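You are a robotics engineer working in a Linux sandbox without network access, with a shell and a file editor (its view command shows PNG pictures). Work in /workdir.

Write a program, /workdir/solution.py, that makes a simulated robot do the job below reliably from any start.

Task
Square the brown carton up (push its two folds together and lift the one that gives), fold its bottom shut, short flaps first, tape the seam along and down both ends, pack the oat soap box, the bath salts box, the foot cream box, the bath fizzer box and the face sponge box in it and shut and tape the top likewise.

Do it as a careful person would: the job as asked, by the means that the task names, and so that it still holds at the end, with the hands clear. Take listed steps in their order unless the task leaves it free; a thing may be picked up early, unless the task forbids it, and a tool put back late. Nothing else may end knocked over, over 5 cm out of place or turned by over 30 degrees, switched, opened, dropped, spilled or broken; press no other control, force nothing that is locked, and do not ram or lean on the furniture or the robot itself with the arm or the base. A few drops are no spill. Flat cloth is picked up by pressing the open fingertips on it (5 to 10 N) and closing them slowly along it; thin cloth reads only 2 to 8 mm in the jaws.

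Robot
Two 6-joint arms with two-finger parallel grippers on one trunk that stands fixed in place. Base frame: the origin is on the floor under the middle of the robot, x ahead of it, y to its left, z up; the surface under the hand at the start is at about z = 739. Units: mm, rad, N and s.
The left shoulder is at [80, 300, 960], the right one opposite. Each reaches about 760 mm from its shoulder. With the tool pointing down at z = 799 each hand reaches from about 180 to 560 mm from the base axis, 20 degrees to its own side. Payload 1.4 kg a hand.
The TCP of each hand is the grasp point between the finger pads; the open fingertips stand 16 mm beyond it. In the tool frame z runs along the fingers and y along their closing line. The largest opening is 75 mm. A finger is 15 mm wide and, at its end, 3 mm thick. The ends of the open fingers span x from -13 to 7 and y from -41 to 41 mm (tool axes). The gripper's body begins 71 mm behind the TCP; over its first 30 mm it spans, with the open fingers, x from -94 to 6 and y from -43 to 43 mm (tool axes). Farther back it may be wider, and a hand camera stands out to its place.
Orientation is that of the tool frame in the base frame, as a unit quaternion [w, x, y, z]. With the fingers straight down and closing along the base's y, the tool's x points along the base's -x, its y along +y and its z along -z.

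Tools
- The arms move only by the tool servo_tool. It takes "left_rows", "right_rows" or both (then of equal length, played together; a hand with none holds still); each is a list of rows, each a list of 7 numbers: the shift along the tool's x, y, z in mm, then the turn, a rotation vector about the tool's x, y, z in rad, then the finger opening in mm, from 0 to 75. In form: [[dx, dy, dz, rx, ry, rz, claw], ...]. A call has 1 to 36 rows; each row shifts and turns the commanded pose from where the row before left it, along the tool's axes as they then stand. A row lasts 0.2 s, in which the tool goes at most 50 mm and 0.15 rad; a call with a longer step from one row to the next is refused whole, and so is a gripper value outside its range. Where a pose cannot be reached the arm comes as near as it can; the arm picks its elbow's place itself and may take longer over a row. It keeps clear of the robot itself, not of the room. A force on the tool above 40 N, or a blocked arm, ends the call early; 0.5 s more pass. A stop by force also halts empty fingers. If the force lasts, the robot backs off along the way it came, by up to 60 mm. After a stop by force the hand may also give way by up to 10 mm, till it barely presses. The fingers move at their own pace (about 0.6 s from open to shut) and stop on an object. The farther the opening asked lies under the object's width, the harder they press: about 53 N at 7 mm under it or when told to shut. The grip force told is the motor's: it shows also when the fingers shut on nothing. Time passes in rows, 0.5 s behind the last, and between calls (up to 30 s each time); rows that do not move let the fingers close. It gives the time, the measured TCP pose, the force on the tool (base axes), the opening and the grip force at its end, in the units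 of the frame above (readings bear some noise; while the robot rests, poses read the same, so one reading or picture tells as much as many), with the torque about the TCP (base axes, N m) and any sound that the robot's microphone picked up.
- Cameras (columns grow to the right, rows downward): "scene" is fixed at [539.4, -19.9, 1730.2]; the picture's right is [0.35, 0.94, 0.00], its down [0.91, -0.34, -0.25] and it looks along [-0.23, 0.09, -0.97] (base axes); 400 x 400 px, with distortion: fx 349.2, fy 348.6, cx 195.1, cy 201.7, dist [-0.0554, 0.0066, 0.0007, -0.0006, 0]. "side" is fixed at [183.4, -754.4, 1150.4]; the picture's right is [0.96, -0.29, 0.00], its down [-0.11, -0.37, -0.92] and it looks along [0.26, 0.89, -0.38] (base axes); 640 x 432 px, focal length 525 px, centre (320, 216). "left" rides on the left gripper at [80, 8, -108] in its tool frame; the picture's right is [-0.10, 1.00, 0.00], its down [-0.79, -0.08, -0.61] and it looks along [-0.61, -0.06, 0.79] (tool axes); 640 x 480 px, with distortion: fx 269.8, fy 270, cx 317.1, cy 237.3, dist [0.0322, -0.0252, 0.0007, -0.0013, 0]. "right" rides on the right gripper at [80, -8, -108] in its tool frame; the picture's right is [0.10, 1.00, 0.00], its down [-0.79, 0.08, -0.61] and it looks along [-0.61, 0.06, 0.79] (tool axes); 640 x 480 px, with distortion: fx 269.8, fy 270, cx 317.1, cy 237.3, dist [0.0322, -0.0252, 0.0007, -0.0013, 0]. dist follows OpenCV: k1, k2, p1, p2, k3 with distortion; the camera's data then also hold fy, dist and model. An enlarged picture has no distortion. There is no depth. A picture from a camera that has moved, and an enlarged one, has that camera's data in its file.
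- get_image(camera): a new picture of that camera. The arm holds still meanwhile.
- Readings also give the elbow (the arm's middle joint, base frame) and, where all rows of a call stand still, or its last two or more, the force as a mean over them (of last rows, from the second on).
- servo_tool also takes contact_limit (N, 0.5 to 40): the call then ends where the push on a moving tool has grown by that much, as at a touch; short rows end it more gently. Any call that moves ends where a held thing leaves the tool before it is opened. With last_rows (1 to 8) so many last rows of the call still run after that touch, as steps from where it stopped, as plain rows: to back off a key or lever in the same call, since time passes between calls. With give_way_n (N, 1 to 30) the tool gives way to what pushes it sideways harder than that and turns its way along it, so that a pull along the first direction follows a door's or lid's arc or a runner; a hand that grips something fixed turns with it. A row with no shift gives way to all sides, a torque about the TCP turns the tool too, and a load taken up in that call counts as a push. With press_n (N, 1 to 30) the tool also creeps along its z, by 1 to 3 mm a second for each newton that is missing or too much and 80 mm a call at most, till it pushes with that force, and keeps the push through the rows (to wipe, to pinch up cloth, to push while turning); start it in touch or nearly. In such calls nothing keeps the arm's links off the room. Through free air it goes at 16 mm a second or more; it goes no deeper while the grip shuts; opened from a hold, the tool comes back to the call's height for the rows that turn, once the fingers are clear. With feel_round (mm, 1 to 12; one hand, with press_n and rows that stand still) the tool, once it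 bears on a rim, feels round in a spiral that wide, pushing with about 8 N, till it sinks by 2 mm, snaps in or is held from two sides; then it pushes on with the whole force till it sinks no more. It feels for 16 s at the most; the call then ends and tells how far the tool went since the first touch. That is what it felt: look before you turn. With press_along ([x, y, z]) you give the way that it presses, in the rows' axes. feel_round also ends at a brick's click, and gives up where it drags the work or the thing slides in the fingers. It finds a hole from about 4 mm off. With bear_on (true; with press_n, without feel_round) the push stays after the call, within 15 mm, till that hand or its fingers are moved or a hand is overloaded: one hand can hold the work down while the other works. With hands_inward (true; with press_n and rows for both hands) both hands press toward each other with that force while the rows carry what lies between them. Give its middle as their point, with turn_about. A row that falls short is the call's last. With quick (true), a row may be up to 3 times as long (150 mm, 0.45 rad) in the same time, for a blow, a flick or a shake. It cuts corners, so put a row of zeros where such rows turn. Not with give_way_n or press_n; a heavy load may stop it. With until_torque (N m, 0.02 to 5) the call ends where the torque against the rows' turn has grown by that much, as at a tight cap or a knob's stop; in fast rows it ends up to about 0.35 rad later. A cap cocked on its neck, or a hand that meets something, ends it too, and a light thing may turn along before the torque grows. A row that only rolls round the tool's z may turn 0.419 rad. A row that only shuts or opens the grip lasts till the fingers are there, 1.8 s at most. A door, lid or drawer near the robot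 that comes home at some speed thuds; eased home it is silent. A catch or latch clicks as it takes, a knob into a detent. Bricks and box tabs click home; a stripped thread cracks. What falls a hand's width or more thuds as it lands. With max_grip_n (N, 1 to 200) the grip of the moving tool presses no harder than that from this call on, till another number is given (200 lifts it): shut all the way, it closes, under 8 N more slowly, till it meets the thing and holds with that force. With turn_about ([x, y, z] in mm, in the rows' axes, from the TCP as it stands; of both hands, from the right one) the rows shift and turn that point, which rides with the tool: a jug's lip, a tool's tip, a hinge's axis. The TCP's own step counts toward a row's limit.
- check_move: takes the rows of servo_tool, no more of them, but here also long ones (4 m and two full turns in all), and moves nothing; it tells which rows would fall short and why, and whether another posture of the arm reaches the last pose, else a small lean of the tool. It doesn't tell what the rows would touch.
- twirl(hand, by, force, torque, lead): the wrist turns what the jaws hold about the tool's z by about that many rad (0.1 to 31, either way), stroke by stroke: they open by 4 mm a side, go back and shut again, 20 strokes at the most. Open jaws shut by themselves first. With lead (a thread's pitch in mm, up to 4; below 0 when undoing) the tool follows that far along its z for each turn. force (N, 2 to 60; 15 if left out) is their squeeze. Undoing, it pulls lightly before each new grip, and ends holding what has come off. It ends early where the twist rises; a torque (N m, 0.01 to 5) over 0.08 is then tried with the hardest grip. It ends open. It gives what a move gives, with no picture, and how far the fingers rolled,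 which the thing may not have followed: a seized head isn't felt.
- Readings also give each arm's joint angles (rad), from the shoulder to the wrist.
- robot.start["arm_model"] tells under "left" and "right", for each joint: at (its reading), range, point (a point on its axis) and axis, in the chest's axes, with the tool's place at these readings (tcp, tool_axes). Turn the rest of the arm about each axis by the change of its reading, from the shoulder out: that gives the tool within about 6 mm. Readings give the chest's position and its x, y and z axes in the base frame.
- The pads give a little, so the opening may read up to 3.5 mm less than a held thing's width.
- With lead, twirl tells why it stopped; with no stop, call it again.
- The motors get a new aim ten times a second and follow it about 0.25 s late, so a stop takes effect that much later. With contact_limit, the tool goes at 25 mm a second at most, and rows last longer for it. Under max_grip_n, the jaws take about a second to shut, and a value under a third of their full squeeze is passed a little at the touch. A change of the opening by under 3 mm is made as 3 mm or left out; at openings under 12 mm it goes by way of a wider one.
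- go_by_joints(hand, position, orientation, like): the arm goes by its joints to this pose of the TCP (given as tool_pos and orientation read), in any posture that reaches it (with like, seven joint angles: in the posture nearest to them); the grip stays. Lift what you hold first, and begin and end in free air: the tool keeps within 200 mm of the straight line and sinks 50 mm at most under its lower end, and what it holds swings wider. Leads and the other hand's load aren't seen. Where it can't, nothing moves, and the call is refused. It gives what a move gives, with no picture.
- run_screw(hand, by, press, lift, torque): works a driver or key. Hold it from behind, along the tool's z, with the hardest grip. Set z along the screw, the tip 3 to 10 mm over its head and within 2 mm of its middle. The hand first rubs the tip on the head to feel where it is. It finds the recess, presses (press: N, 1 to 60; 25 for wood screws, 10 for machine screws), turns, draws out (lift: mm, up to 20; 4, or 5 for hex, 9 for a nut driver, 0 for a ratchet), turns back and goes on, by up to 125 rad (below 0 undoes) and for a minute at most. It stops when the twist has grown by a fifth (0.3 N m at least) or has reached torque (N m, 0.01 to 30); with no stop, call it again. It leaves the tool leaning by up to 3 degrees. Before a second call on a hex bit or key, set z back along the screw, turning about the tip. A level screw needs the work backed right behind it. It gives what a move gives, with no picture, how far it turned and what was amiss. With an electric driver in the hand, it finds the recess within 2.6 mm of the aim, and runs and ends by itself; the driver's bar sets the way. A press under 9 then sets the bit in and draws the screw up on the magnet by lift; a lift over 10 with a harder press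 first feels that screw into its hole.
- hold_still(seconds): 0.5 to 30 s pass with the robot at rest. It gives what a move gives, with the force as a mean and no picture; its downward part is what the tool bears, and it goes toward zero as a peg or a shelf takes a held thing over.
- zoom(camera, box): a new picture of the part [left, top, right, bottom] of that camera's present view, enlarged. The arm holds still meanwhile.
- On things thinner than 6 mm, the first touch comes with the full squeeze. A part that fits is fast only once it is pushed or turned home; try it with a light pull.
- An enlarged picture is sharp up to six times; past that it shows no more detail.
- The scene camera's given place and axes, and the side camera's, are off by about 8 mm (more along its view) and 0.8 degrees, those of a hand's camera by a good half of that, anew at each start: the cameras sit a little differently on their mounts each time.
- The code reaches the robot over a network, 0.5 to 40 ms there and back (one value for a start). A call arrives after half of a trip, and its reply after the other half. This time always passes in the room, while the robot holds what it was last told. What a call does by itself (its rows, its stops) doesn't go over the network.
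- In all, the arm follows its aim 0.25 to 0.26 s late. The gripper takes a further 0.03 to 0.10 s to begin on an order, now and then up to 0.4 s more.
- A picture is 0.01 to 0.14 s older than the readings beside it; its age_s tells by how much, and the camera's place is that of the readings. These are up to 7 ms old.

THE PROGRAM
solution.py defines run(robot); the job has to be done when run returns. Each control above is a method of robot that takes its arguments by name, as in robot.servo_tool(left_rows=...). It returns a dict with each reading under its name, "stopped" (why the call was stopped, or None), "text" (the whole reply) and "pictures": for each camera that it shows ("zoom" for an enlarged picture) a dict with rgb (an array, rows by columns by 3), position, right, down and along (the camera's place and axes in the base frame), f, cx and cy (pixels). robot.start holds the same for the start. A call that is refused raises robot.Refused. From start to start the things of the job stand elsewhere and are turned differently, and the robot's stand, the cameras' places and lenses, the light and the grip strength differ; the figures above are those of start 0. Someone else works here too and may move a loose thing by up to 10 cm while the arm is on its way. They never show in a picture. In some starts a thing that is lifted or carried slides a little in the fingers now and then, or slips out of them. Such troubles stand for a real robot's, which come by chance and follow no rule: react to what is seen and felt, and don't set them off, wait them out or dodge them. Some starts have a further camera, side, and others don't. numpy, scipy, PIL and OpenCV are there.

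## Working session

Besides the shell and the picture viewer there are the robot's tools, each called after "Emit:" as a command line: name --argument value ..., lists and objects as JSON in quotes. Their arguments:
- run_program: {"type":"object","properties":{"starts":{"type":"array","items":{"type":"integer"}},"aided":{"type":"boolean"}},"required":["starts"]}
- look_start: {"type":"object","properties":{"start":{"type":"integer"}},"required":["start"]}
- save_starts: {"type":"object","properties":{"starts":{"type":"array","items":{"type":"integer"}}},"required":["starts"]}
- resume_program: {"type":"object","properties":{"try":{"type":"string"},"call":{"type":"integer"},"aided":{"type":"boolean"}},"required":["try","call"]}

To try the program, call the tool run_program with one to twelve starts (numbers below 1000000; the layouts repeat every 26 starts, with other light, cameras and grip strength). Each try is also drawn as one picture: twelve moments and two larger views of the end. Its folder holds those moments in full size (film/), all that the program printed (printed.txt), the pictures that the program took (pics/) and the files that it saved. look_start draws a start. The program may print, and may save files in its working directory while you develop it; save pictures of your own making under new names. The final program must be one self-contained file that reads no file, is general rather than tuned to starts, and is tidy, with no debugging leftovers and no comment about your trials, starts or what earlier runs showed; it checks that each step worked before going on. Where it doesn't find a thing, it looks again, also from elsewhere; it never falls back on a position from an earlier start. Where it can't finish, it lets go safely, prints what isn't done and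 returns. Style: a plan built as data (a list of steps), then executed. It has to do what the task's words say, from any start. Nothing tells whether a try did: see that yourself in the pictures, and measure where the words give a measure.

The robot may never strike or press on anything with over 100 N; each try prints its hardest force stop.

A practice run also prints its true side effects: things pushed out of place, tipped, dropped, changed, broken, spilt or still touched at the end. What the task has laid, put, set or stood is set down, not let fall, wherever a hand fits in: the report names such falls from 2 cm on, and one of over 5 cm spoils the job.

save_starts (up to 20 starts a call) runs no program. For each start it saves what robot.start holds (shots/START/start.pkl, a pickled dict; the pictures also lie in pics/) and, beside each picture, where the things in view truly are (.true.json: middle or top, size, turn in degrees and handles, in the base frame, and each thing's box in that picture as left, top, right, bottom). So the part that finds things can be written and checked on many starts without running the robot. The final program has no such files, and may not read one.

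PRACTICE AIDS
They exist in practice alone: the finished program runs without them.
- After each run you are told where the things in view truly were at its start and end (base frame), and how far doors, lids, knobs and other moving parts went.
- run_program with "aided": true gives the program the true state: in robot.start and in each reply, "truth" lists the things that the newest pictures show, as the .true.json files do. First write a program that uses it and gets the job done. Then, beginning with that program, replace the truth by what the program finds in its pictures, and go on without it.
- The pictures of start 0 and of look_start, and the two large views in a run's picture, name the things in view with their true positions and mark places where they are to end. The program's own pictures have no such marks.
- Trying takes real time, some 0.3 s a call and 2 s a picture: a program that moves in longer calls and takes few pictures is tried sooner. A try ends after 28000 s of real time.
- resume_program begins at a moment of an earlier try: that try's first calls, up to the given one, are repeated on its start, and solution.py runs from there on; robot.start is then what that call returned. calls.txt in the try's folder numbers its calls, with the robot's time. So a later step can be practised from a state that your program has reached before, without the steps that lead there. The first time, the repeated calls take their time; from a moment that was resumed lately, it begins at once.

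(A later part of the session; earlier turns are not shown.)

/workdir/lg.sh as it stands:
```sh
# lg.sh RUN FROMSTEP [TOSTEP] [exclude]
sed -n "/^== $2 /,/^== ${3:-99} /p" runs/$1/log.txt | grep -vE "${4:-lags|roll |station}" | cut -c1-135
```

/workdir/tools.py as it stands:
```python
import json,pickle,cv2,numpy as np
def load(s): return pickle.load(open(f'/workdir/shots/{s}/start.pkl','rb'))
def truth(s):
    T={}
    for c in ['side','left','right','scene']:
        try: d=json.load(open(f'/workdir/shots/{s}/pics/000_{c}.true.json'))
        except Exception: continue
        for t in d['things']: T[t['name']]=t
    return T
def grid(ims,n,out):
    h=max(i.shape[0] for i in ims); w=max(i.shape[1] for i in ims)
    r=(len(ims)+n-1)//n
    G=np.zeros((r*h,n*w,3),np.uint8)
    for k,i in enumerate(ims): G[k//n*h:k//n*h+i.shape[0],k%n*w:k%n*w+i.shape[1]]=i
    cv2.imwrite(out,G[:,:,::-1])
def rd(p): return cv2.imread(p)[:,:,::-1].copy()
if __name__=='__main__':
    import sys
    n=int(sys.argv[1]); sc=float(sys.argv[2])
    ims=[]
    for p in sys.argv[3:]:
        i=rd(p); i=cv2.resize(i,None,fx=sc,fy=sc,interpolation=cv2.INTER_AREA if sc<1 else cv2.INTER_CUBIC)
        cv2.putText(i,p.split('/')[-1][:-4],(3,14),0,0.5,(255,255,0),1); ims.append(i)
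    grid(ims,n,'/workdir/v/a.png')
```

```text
truly, parts that move: brown carton left bottom flap turns from 90 (shut) to 0 (open) degrees: 0 at the start, 0 to 144.2 on the way, 89.8 at the end; brown carton front bottom flap turns from 90 (shut) to 0 (open) degrees: 0 at the start, 0 to 90.3 on the way, 90.1 at the end; brown carton left wall turns from 90 (shut) to 0 (open) degrees: 2 at the start, 2 to 100.2 on the way, 91.6 at the end; brown carton back bottom flap turns from 90 (shut) to 0 (open) degrees: 0 at the start, -1.7 to 90.3 on the way, 90.1 at the end; brown carton back wall turns from 90 (shut) to 0 (open) degrees: 178 at the start, 45 to 178 on the way, 88.4 at the end; brown carton left top flap turns from 90 (shut) to 0 (open) degrees: 0 at the start, -10.3 to 1.4 on the way, -0.2 at the end; brown carton front top flap turns from 90 (shut) to 0 (open) degrees: 0 at the start, -1.7 to 1.5 on the way, 0.2 at the end; brown carton right bottom flap turns from 90 (shut) to 0 (open) degrees: -0 at the start, -0 to 143.6 on the way, 89.8 at the end
[10] the left hand has met something on its way
[10] the carton is not to be seen
[10] the carton is not to be seen
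[10] the carton is not to be seen
[10] the carton is not to be seen
[10] STOPPED
last step 10

start 35: the program ran to its end; ended at 1689 s after 876 calls; force stops 0; side effects: none; picture: runs/093_start35/film.png
truly, at the start (base frame, mm): oat soap box middle [556.0, 3.0, 765.0], turned 43.0 degrees; brown carton inside top [468.0, -195.0, 820.0], turned -116.0 degrees; bath salts box middle [493.0, 68.0, 768.0], turned 48.0 degrees; foot cream box middle [593.0, 105.0, 765.0], turned -43.0 degrees; bath fizzer box middle [682.0, 129.0, 769.0], turned -49.0 degrees; face sponge box middle [617.0, 191.0, 764.0], turned -40.0 degrees; brown carton back bottom flap middle [363.0, -311.0, 753.0], turned to 0.0 degrees (shut 90.0, open 0.0); brown carton right bottom flap middle [351.0, -344.0, 746.0], turned to -0.0 degrees (shut 90.0, open 0.0); brown carton front bottom flap middle [428.0, -176.0, 744.0], turned to 0.0 degrees (shut 90.0, open 0.0); brown carton left bottom flap middle [447.0, -146.0, 750.0], turned to 0.0 degrees (shut 90.0, open 0.0); brown carton back wall middle [443.0, -349.0, 753.0], turned to 178.0 degrees (shut 90.0, open 0.0); brown carton right wall middle [428.0, -381.0, 746.0], turned to 2.0 degrees (shut 90.0, open 0.0); brown carton left wall middle [524.0, -183.0, 750.0], turned to 2.0 degrees (shut 90.0, open 0.0); brown carton back top flap middle [523.0, -388.0, 753.0], turned to 0.0 degrees (shut 90.0, open 0.0); brown carton right top flap middle [504.0, -418.0, 746.0], turned to -0.0 degrees (shut 90.0, open 0.0); brown carton front top flap middle [588.0, -253.0, 744.0], turned to 0.0 degrees (shut 90.0, open 0.0)
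truly, at the end (base frame, mm): brown carton middle [543.0, -104.0, 794.0], turned -45.0 degrees; oat soap box middle [456.0, -195.0, 765.0], turned -46.0 degrees; brown carton inside top [488.0, -158.0, 750.0], turned -45.0 degrees; bath salts box middle [527.0, -129.0, 768.0], turned -46.0 degrees; foot cream box middle [491.0, -161.0, 765.0], turned 133.0 degrees; bath fizzer box middle [469.0, -180.0, 801.0], turned 132.0 degrees; face sponge box middle [520.0, -137.0, 802.0], turned 134.0 degrees; brown carton back top flap middle [463.0, -187.0, 845.0], turned to 90.3 degrees (shut 90.0, open 0.0); brown carton back wall middle [436.0, -214.0, 794.0], turned to 91.1 degrees (shut 90.0, open 0.0); brown carton left top flap middle [438.0, -106.0, 841.0], turned to 90.0 degrees (shut 90.0, open 0.0); brown carton left wall middle [410.0, -80.0, 794.0], turned to 88.9 degrees (shut 90.0, open 0.0); brown carton right top flap middle [541.0, -212.0, 841.0], turned to 90.0 degrees (shut 90.0, open 0.0); brown carton front top flap middle [516.0, -131.0, 845.0], turned to 90.3 degrees (shut 90.0, open 0.0); brown carton back bottom flap middle [463.0, -187.0, 744.0], turned to 90.0 degrees (shut 90.0, open 0.0); brown carton left bottom flap middle [438.0, -106.0, 747.0], turned to 89.7 degrees (shut 90.0, open 0.0); brown carton right wall middle [568.0, -239.0, 794.0], turned to 88.9 degrees (shut 90.0, open 0.0)
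truly, parts that move: brown carton back bottom flap turns from 90 (shut) to 0 (open) degrees: 0 at the start, -5 to 90.3 on the way, 90 at the end; brown carton right bottom flap turns from 90 (shut) to 0 (open) degrees: -0 at the start, -0.3 to 147.5 on the way, 89.7 at the end; brown carton front bottom flap turns from 90 (shut) to 0 (open) degrees: 0 at the start, 0 to 90.3 on the way, 90 at the end; brown carton left bottom flap turns from 90 (shut) to 0 (open) degrees: 0 at the start, -1.9 to 142.7 on the way, 89.7 at the end; brown carton back wall turns from 90 (shut) to 0 (open) degrees: 178 at the start, 45 to 178 on the way, 91.1 at the end; brown carton right wall turns from 90 (shut) to 0 (open) degrees: 2 at the start, 2 to 135 on the way, 88.9 at the end; brown carton left wall turns from 90 (shut) to 0 (open) degrees: 2 at the start, 2 to 135 on the way, 88.9 at the end; brown carton back top flap turns from 90 (shut) to 0 (open) degrees: 0 at the start, -0.9 to 90.3 on the way, 90.3 at the end
last step 18

start 36: the program ran to its end; ended at 1585 s after 825 calls; force stops 0; side effects: none; picture: runs/093_start36/film.png
truly, at the start (base frame, mm): brown carton middle [402.0, 141.0, 738.0], turned -28.0 degrees; oat soap box middle [367.0, 489.0, 759.0], turned 147.0 degrees; brown carton inside top [381.0, 102.0, 814.0], turned -28.0 degrees; bath salts box middle [319.0, 413.0, 762.0], turned 152.0 degrees; foot cream box middle [259.0, 502.0, 759.0], turned 61.0 degrees; bath fizzer box middle [215.0, 583.0, 763.0], turned 55.0 degrees; face sponge box middle [170.0, 505.0, 758.0], turned 64.0 degrees; brown carton left bottom flap middle [331.0, 82.0, 744.0], turned to 0.0 degrees (shut 90.0, open 0.0); brown carton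 front bottom flap middle [360.0, 63.0, 738.0], turned to 0.0 degrees (shut 90.0, open 0.0); brown carton left wall middle [371.0, 158.0, 744.0], turned to 2.0 degrees (shut 90.0, open 0.0); brown carton back bottom flap middle [493.0, -8.0, 747.0], turned to 0.0 degrees (shut 90.0, open 0.0); gift tray middle [271.0, 495.0, 742.0], turned 59.0 degrees; brown carton right bottom flap middle [525.0, -21.0, 740.0], turned to -0.0 degrees (shut 90.0, open 0.0); brown carton left top flap middle [410.0, 233.0, 744.0], turned to 0.0 degrees (shut 90.0, open 0.0); brown carton back wall middle [534.0, 71.0, 747.0], turned to 178.0 degrees (shut 90.0, open 0.0); brown carton front top flap middle [443.0, 220.0, 738.0], turned to 0.0 degrees (shut 90.0, open 0.0)
truly, at the end (base frame, mm): brown carton middle [502.0, -2.0, 788.0], turned 151.0 degrees; oat soap box middle [512.0, 25.0, 759.0], turned 150.0 degrees; brown carton inside top [540.0, 65.0, 744.0], turned 151.0 degrees; bath salts box middle [560.0, 111.0, 762.0], turned 151.0 degrees; foot cream box middle [537.0, 64.0, 759.0], turned -30.0 degrees; bath fizzer box middle [524.0, 40.0, 795.0], turned -28.0 degrees; face sponge box middle [557.0, 98.0, 796.0], turned -120.0 degrees; brown carton right wall middle [442.0, 120.0, 788.0], turned to 89.4 degrees (shut 90.0, open 0.0); brown carton right top flap middle [475.0, 102.0, 835.0], turned to 90.0 degrees (shut 90.0, open 0.0); gift tray middle [271.0, 495.0, 742.0], turned 59.0 degrees; brown carton back top flap middle [558.0, 99.0, 839.0], turned to 90.3 degrees (shut 90.0, open 0.0); brown carton right bottom flap middle [475.0, 102.0, 741.0], turned to 89.7 degrees (shut 90.0, open 0.0); brown carton front top flap middle [521.0, 31.0, 839.0], turned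 to 90.3 degrees (shut 90.0, open 0.0); brown carton back wall middle [576.0, 132.0, 788.0], turned to 90.6 degrees (shut 90.0, open 0.0)
truly, parts that move: brown carton left bottom flap turns from 90 (shut) to 0 (open) degrees: 0 at the start, 0 to 143.4 on the way, 89.7 at the end; brown carton front bottom flap turns from 90 (shut) to 0 (open) degrees: 0 at the start, 0 to 90.3 on the way, 90 at the end; brown carton left wall turns from 90 (shut) to 0 (open) degrees: 2 at the start, 2 to 135 on the way, 89.4 at the end; brown carton back bottom flap turns from 90 (shut) to 0 (open) degrees: 0 at the start, -2.1 to 90.4 on the way, 90 at the end; brown carton right bottom flap turns from 90 (shut) to 0 (open) degrees: -0 at the start, -0.7 to 145.6 on the way, 89.7 at the end; brown carton left top flap turns from 90 (shut) to 0 (open) degrees: 0 at the start, 0 to 143.5 on the way, 90 at the end; brown carton back wall turns from 90 (shut) to 0 (open) degrees: 178 at the start, 45 to 178 on the way, 90.6 at the end; brown carton front top flap turns from 90 (shut) to 0 (open) degrees: 0 at the start, -2.4 to 90.3 on the way, 90.3 at the end
[10] the left hand has met something on its way
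last step 18

start 38: the program ran to its end; ended at 1674 s after 817 calls; force stops 0; side effects: none; picture: runs/093_start38/film.png
truly, at the start (base frame, mm): brown carton middle [422.0, -18.0, 740.0], turned -105.0 degrees; oat soap box middle [442.0, 204.0, 762.0], turned 86.0 degrees; brown carton inside top [379.0, -6.0, 817.0], turned -105.0 degrees; bath salts box middle [352.0, 209.0, 765.0], turned 91.0 degrees; foot cream box middle [400.0, 304.0, 762.0], turned 0.0 degrees; bath fizzer box middle [449.0, 383.0, 766.0], turned -6.0 degrees; face sponge box middle [359.0, 384.0, 761.0], turned 3.0 degrees; brown carton front bottom flap middle [336.0, 5.0, 740.0], turned to 0.0 degrees (shut 90.0, open 0.0); brown carton back bottom flap middle [298.0, -140.0, 749.0], turned to 0.0 degrees (shut 90.0, open 0.0); brown carton left bottom flap middle [349.0, 38.0, 747.0], turned to 0.0 degrees (shut 90.0, open 0.0); brown carton right bottom flap middle [292.0, -175.0, 743.0], turned to -0.0 degrees (shut 90.0, open 0.0); gift tray middle [400.0, 290.0, 745.0], turned -2.0 degrees; brown carton back wall middle [383.0, -163.0, 749.0], turned to 178.0 degrees (shut 90.0, open 0.0); brown carton left wall middle [431.0, 16.0, 747.0], turned to 2.0 degrees (shut 90.0, open 0.0); brown carton right wall middle [374.0, -197.0, 743.0], turned to 2.0 degrees (shut 90.0, open 0.0); brown carton front top flap middle [508.0, -41.0, 740.0], turned to 0.0 degrees (shut 90.0, open 0.0)
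truly, at the end (base frame, mm): brown carton middle [524.0, -45.0, 791.0], turned -51.0 degrees; oat soap box middle [425.0, -123.0, 762.0], turned -51.0 degrees; brown carton inside top [464.0, -93.0, 746.0], turned -51.0 degrees; bath salts box middle [501.0, -60.0, 765.0], turned 129.0 degrees; foot cream box middle [461.0, -95.0, 762.0], turned -51.0 degrees; bath fizzer box middle [435.0, -117.0, 798.0], turned -50.0 degrees; face sponge box middle [493.0, -71.0, 799.0], turned -51.0 degrees; brown carton back top flap middle [435.0, -119.0, 841.0], turned to 90.3 degrees (shut 90.0, open 0.0); gift tray middle [400.0, 291.0, 745.0], turned -2.0 degrees; brown carton back wall middle [405.0, -143.0, 791.0], turned to 90.4 degrees (shut 90.0, open 0.0); brown carton right top flap middle [511.0, -151.0, 838.0], turned to 90.0 degrees (shut 90.0, open 0.0); brown carton left top flap middle [418.0, -37.0, 838.0], turned to 90.0 degrees (shut 90.0, open 0.0); red tape gun middle [450.0, -401.0, 775.0], turned -7.0 degrees; brown carton front top flap middle [494.0, -69.0, 841.0], turned to 90.3 degrees (shut 90.0, open 0.0); brown carton back bottom flap middle [435.0, -119.0, 740.0], turned to 90.0 degrees (shut 90.0, open 0.0); tape tray middle [473.0, -398.0, 745.0], turned -101.0 degrees
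truly, parts that move: brown carton front bottom flap turns from 90 (shut) to 0 (open) degrees: 0 at the start, -1.9 to 90.3 on the way, 90 at the end; brown carton back bottom flap turns from 90 (shut) to 0 (open) degrees: 0 at the start, -3 to 90.3 on the way, 90 at the end; brown carton left bottom flap turns from 90 (shut) to 0 (open) degrees: 0 at the start, -1 to 144.9 on the way, 89.7 at the end; brown carton right bottom flap turns from 90 (shut) to 0 (open) degrees: -0 at the start, -0 to 143.5 on the way, 89.7 at the end; brown carton back wall turns from 90 (shut) to 0 (open) degrees: 178 at the start, 45 to 178 on the way, 90.4 at the end; brown carton left wall turns from 90 (shut) to 0 (open) degrees: 2 at the start, 2 to 96.6 on the way, 89.6 at the end; brown carton right wall turns from 90 (shut) to 0 (open) degrees: 2 at the start, 2 to 135 on the way, 89.6 at the end; brown carton front top flap turns from 90 (shut) to 0 (open) degrees: 0 at the start, -1.8 to 90.3 on the way, 90.3 at the end
[11] the gap between the boxes is too narrow
last step 18
```

```bash
cd /workdir; sh lg.sh 093_start17 2 99 | head -16; echo; sh lg.sh 093_start32 7 99 'lags|load|grip' | head -48
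```

```text
== 2 square the carton up (236 s, #104)
  squaring 0.21 ((0 36 0) (0 42 0.6)) 
#108 square L e[ 5 -2  2] F[0 3 2] w0 R e[-5  7  1] F[4 1 3] w55 c[458 134 813] az114 w0 th96.6 
  >> stopped in row 3 (right hand): the held thing left the tool; the commanded pose is now the measured one
#115 over L e[ 0 -1  0] F[-1  0  0] w0 R e[  7 -16  -9] F[ 2 -4 10] w55 c[421 203 789] az116 w0 th135.0 kb-1
   saw carton 445,163 az117 sk-2.2 f3,0,1,-1 q60,36,28,28,28,27 | err 1,3,1 a0.4 sk-2.4 f1,0,0,-1
== 3 stand it with its (289 s, #124)
  standing the carton up 0.19 (right -72 -1) 
#128 hangs R e[-1  0 -5] F[-3 -2 -2] w3 c[494 141 872] az73 w-84 th90.4 kb-5 lb1
   saw carton NOTHING 24,26
   saw carton NOTHING 32,29
   saw carton NOTHING 25,24
   saw carton NOTHING 26,22
   saw carton NOTHING 25,29
   saw carton NOTHING 29,28
stand it with its bottom up: the carton is not to be seen

== 7 turn the carton over (654 s, #319)
  station 0.08 (367 -145 70.9 257) 
  slide 0.20 (419,-149/124 [ 0. 82. 10.] ((65 25 -50) (25 36 180))) 
   saw carton 419,-149 az123 sk1.0 f0,-1,1,0 q60 | err 0,0,0 a0.5 sk1.6 f1,-99,-99,1
  station 0.10 (359 -149 75.7 156) 
  slide 0.23 (358,-149/75 [117.  35.  10.] ((25 36 0) (45 25 230))) 
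   saw carton 358,-149 az76 sk1.6 f0,-2,0,-1 q57 | err -1,0,0 a0.0 sk1.6 f-99,-99,0,1
  station 0.14 (373 -139 68.8 34) 
  slide 0.30 (373,-139/68 [117.   0.  10.] ((25 36 0) (5 36 180))) 
   saw carton 375,-139 az68 sk1.3 f1,-2,0,1 q58 | err -1,1,0 a-0.2 sk1.6 f-99,-99,0,1
  station 0.22 (375 -139 68.5 0) 
  turning the carton over 0.24 (65 36 0) 
  turning the carton over 0.35 (5 25 230) 
   saw carton 560,-212 az65 sk1.0 f1,1,1,0 q58,28,20 | err -1,0,1 a0.5 sk1.6 f1,1,0,0
  station -0.07 (365 -102 61.8 232) 
  standing the carton up 0.43 (right -24 -1) 
#393 hangs R e[4 2 4] F[-3 -1 -2] w2 c[ 370 -102  825] az61 w87 th91.6 fb90 rb90 kt1 ft-2 lt1
   saw carton 368,-102 az62 sk1.3 f2,2,0,0 q58,27 | err 0,1,1 a0.7 sk1.6 f1,1,0,1
== 8 bring it within reach (830 s, #404)
  station 0.08 (368 -102 62.3 0) 
== 9 pack the bath salts (838 s, #405)
  relay 0.19 (0.1 531,267/-105 [-0.5  0.  -0.9]) 
   saw bath salts box 481,137 az159 | err 0,-1,1 a0.3
   saw bath salts box 527,264 az75 | err -1,2,1 a0.7
  packing the bath salts box 0.11 (12 -8 0 180 20) 
   saw bath salts box 527,261 az74 | err -1,-1,1 a-0.4
  low  [-1.  2. -2.] 
  bath salts box  0.734 
   saw bath salts box 404,-124 az62 | err 0,-2,1 a0.4
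   in: salts [  0 -37 -26] 1
== 10 pack the oat soap (902 s, #443)
  relay 0.25 (0.1 469,124/66 [-0.3  0.2 -1. ]) 
   saw oat soap box 442,55 az154 | err -1,-1,1 a0.3
   saw oat soap box 471,123 az66 | err -1,-1,1 a1.0
  packing the oat soap box 0.11 (5 -8 0 180 20) 
   saw oat soap box 471,123 az66 | err -1,-1,1 a0.6
pack the oat soap box: the left hand has met something on its way
  tips [-10.6  22.9  18.3] [-210.7   24.8  174. ] [632, 579]
#472 L e[ 7 -3 62] F[ 1  1 20] w50 R e[1 2 2] F[0 1 1] w74 c[ 372 -104  796] az60 w89 th91.6 kb90 fb90 kt-1 lt1
   saw oat soap box 474,132 az58 | err -3,1,-13 a-4.5
   saw carton NOTHING 36
   saw carton NOTHING 34
   saw carton NOTHING 31
   saw carton NOTHING 24
   saw carton NOTHING 40
   saw carton NOTHING 36
pack the oat soap box: the carton is not to be seen
  tips [119. 142.  96.] [-212.1   23.7  172.3] [630, 618]
```

```bash
cd /workdir && sed -n '124,140p' runs/093_start17/calls.txt | tr '\n' ';'; ls runs/093_start17/pics | grep png | sed -n '34,48p' | tr '\n' ' '; echo;  sed -n '464,486p' runs/093_start32/calls.txt | tr '\n' ';'; ls runs/093_start32/pics | grep png | awk -F_ '$1>400 && $1<480' | tr '\n' ' '
```

```text
124 288.9 s hold_still;125 306.5 s servo_tool;126 312.1 s servo_tool;127 315.0 s servo_tool;128 319.0 s servo_tool;129 319.0 s zoom;130 319.0 s get_image;131 320.6 s servo_tool;132 322.3 s servo_tool;133 323.5 s servo_tool;134 327.1 s servo_tool;135 334.1 s servo_tool;136 334.1 s zoom;137 334.2 s get_image;138 334.2 s get_image;139 363.1 s servo_tool;140 363.1 s get_image;108_right.png 115_scene.png 125_zoom.png 126_left.png 127_right.png 134_scene.png 141_scene.png 147_zoom.png 148_left.png 149_right.png 156_zoom.png 157_scene.png 163_zoom.png 164_left.png 165_right.png 
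464 930.2 s servo_tool;465 932.3 s servo_tool;466 932.3 s get_image;467 933.9 s servo_tool;468 941.6 s servo_tool;469 941.6 s get_image;470 943.5 s servo_tool;471 945.1 s servo_tool;472 946.6 s servo_tool;473 946.6 s zoom;474 946.6 s get_image;475 946.6 s zoom;476 946.6 s get_image;477 946.6 s get_image;478 949.0 s servo_tool;479 955.3 s servo_tool;480 955.3 s get_image;481 956.7 s servo_tool;482 958.0 s servo_tool;483 959.3 s servo_tool;484 960.4 s servo_tool;485 961.5 s servo_tool;486 961.5 s get_image;407_zoom.png 408_left.png 409_right.png 426_zoom.png 427_left.png 428_right.png 434_zoom.png 435_scene.png 441_zoom.png 442_left.png 443_right.png 449_left.png 453_left.png 457_left.png 463_left.png 466_left.png 470_left.png 473_left.png 
```

```bash
cd /workdir && ls runs/093_start32/pics | grep png | awk -F_ '$1>478 && $1<530' | tr '\n' ' '; P=runs/093_start17/pics; python3 tools.py 3 0.65 $P/156_zoom.png $P/157_scene.png $P/163_zoom.png $P/164_left.png $P/165_right.png $P/147_zoom.png
```

```text
482_left.png 488_left.png 492_left.png 495_left.png 501_left.png 504_left.png 508_left.png 511_left.png 515_zoom.png 516_scene.png 517_zoom.png 518_left.png 519_right.png 522_left.png 528_left.png 
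```

View /workdir/v/a.png

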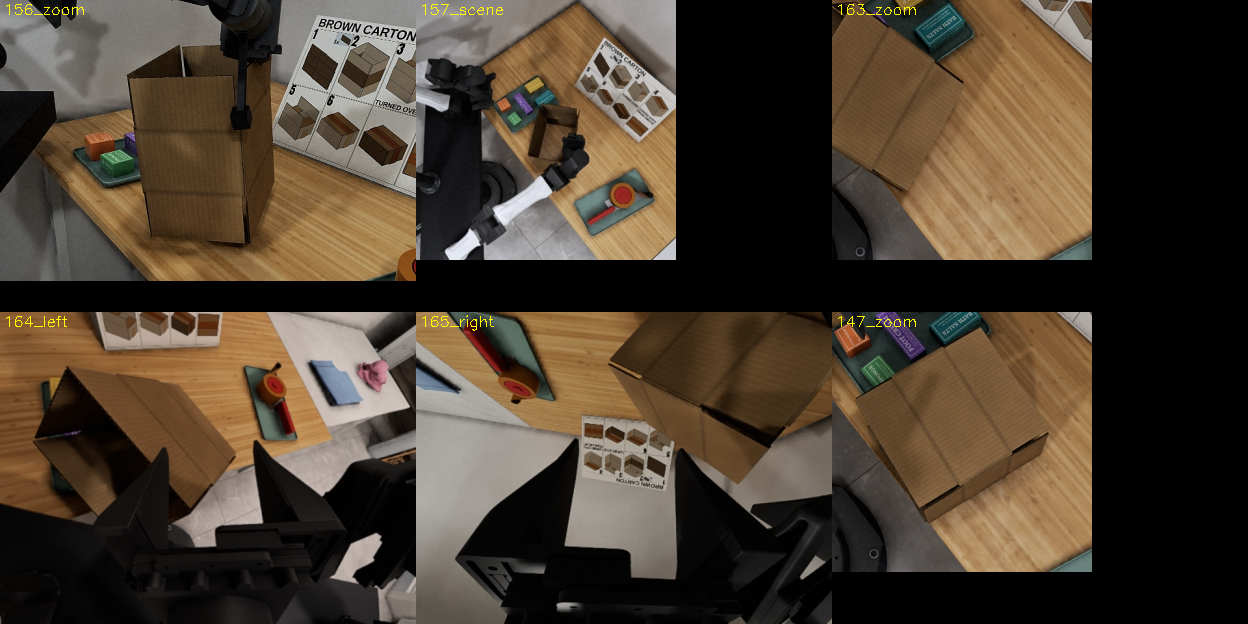

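```bash
cd /workdir && for s in 19 36; do sh lg.sh 093_start$s 10 11 'lags|load|grip|saw' | cut -c1-150; done; sh lg.sh 091_start19 10 11 'lags|load|grip|saw' | head -5; P=runs/093_start32/pics; python3 tools.py 3 0.65 $P/511_left.png $P/515_zoom.png $P/517_zoom.png $P/518_left.png $P/522_left.png $P/528_left.png
```

```text
== 10 pack the oat soap (916 s, #439)
  relay 0.23 (0.0948 375,273/29 [ 0.   0.2 -1. ]) 
  >> left hand out of reach, approached as far as the arm can: row 4 (row 4: the arm would meet the robot's body; short by 9.0 mm and 0
  >> left hand out of reach, approached as far as the arm can: row 1 (row 1: the arm would meet the robot's body; short by 8.0 mm and 0
pack the oat soap box: the left hand has met something on its way
  tips [270.  401.2 -40.4] [-431.9  126.1  166.1] [632, 568, 563, 279, 226]
#447 L e[ 4  4 49] F[1 0 1] w75 R e[-1  2 -1] F[ 0 -1  0] w74 c[484 104 792] az75 w89 th89.9 kt1
  >> left hand out of reach, approached as far as the arm can: row 17 (row 17: joint 4 at its end (1 is at the shoulder); short by 5.0 
  relay 0.25 (0.0948 375,273/29 [ 0.   0.3 -0.9]) 
  >> left hand out of reach, approached as far as the arm can: row 2 (row 2: the arm would meet the robot's body; short by 12.0 mm and 
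pack the oat soap box: the left hand has met something on its way
  tips [273.  401.8 -55.9] [-427.9  129.5  167. ] [632, 568, 563, 279, 226]
#484 L e[ 2  4 27] F[-1  0  0] w75 R e[2 3 0] F[ 1  0 -1] w74 c[484 104 792] az75 w89 th89.9 kt1
  >> left hand out of reach, approached as far as the arm can: row 16 (row 16: joint 4 at its end (1 is at the shoulder); short by 13.0
  relay 0.25 (0.0852 375,273/29 [ 0.1  0.3 -0.9]) 
  packing the oat soap box 0.18 (5 0 180 0 20) 
  low  [-1.  1.  1.] 
  oat soap box  0.678 
   in: soap [  0  26 -29] 0 salts [ -2 -38 -26] 0
== 11 make room between them (1065 s, #552)
== 10 pack the oat soap (914 s, #455)
  packing the oat soap box 0.24 (5 0 0 0 20) 
pack the oat soap box: the left hand has met something on its way
  tips [368.3  27.9 -65.6] [-359.   323.4  165.5] [632, 572, 226]
#460 L e[ 4  3 22] F[ 1  0 10] w72 R e[ 1  0 -5] F[1 0 1] w75 c[480 136 788] az-83 w88 th89.5 kb90 fb90 rb90 ft1
  packing the oat soap box 0.17 (0 0 0 0 20) 
  low  [-2.  0. -0.] 
  oat soap box  0.636 
   in: soap [ -3 -19 -29] 0 salts [ -4  42 -26] 0
== 11 make room between them (986 s, #506)
== 10 pack the oat soap (1076 s, #523)
  relay 0.25 (0.102 413,296/29 [ 0.   0.2 -1. ]) 
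  >> left hand out of reach, approached as far as the arm can: row 4 (row 4: the arm would meet the robot's body; short by 5.0 mm and 0
  >> left hand out of reach, approached as far as the arm can: row 1 (row 1: the arm would meet the robot's body; short by 12.0 mm and 
pack the oat soap box: the left hand has met something on its way
```

View /workdir/v/a.png

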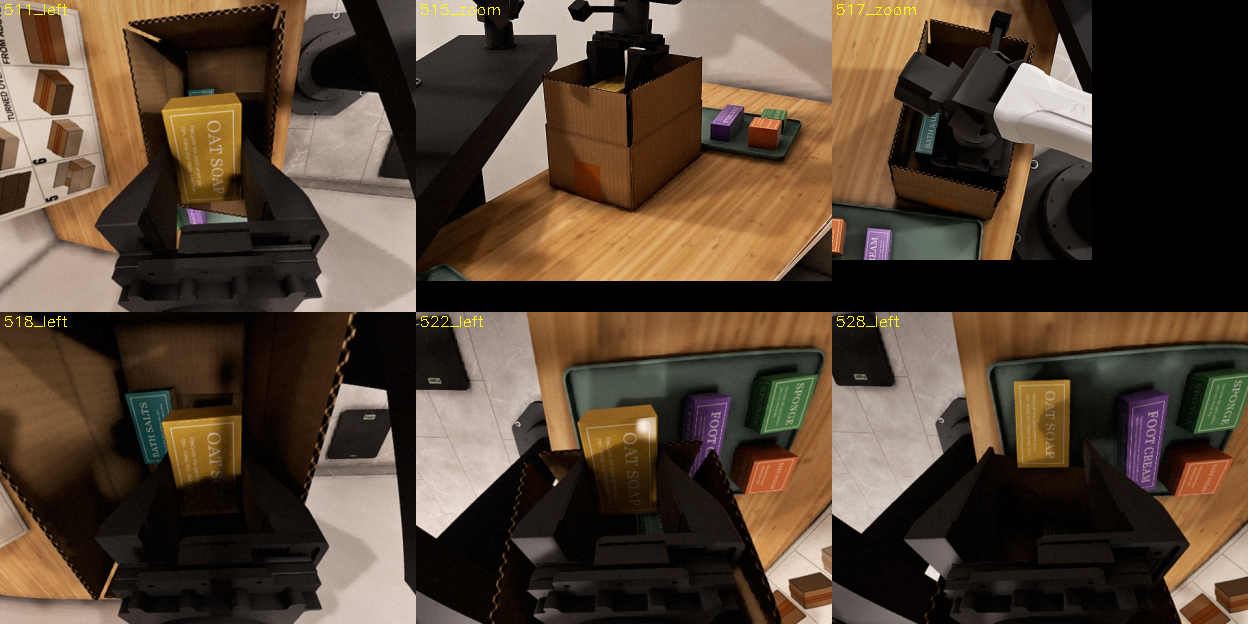

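```bash
cd /workdir && grep -n -A22 "^def hand_balls" src/a_geometry.py; for r in runs/093_* ; do echo $(basename $r) $(grep -E "packing the|^   in:" $r/log.txt | sed -E 's/  packing the [a-z]+ ([a-z]+) box/\1/' | awk '/^(salts|soap)/{o=$0; n=$1} /in:/{ if(n!=""){ match($0,n" \\[[^]]*\\]"); print o, substr($0,RSTART+length(n),RLENGTH-length(n)); n=""}}' | sed -E 's/ +/ /g'); done
```

```text
185:def hand_balls(hand, grip):
186-    """Balls (x, y, z, radius) that fill the gripper, from its tips on, and its camera."""
187-    finger = [(0, 14, 2), (0, 6, 3), (-3, -4, 4), (-2, -15, 5), (-14, -15, 5), (-2, -30, 7),
188-              (-18, -30, 7), (-30, -32, 6), (-3, -46, 9), (-25, -46, 9), (-48, -48, 8),
189-              (-5, -62, 11), (-30, -62, 11), (-55, -62, 10), (-80, -63, 9)]
190-    balls = [(x, s * (grip / 2 + r), z, r) for x, z, r in finger for s in (-1, 1)]
191-    balls += [(-44, 0, z, 31) for z in (-100, -125, -150, -175)] + [(-85, 0, -105, 14)]
192-    balls += [(x, y, -84, 14) for x in (-82, -57, -32, -6) for y in (-30, 0, 30)]
193-    balls += [(x, SIDE[hand] * x / 10, 0.12 * x - 122, 7) for x in (0, 15, 30, 45, 60)]
194-    return np.array(balls + [(86, 8 * SIDE[hand], -116, 16)], float)
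195-
196-
197-def arm_balls(hand, q, carried):
198-    """Balls of the whole arm at joint angles (n, 6), with those that the tool carries."""
199-    p, R, (shoulder, elbow, pitch, wrist, over, out) = forward(hand, q)
200-    links = [(shoulder + (elbow - shoulder) * t, 40) for t in np.linspace(0.3, 1, 5)]
201-    links += [(elbow + (pitch - elbow) * t + 55 * (1 - t) * over, 36) for t in np.linspace(0, 1, 8)]
202-    links += [(wrist + 45 * out, 30), (wrist + 68 * out, 31),
203-              (pitch + (wrist - pitch) / 3 + 25 * out, 28)]
204-    centres = np.concatenate([p[:, None] + carried[:, :3] @ np.swapaxes(R, 1, 2),
205-                              np.stack([c for c, _ in links], 1)], 1)
206-    radii = np.concatenate([carried[:, 3], [r for _, r in links]])
207-    return np.dstack([centres, np.broadcast_to(radii, centres.shape[:2])])
093_start15 salts 0.19 (12 0 0 0 20) [ 2 -36 -26] soap 0.20 (0 0 0 0 20) [ 4 18 -29]
093_start16 salts 0.24 (12 0 180 0 20) [ 0 -37 -26] soap 0.14 (5 0 0 0 20) [ 4 25 -29]
093_start17
093_start18 salts 0.13 (12 0 180 0 20) [ 5 -37 -26] soap 0.15 (5 0 180 180 20) [ 2 26 -29]
093_start19 salts 0.32 (12 0 0 0 20) [ -3 -37 -26] soap 0.18 (5 0 180 0 20) [ 0 26 -29]
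093_start22 salts 0.19 (12 0 0 180 20) [ 1 -37 -26] soap 0.13 (5 0 0 180 20) [ 0 27 -29]
093_start24 salts 0.22 (12 0 180 0 20) [ 1 -37 -26] soap 0.13 (5 0 0 0 20) [ 4 26 -29]
093_start29 salts 0.14 (12 -8 0 180 20) [ 0 -36 -26] soap 0.14 (5 0 0 180 20) [ -1 26 -29]
093_start32 salts 0.11 (12 -8 0 180 20) [ 0 -37 -26]
093_start35 salts 0.18 (12 0 0 180 20) [ -3 -36 -26] soap 0.15 (5 -8 0 180 20) [ -1 28 -29]
093_start36 salts 0.33 (12 0 0 0 20) [ -4 37 -26] soap 0.17 (0 0 0 0 20) [ -3 -19 -29]
093_start38 salts 0.13 (12 0 0 0 20) [ 1 -38 -26] soap 0.25 (5 0 0 0 20) [ 2 25 -29]
```

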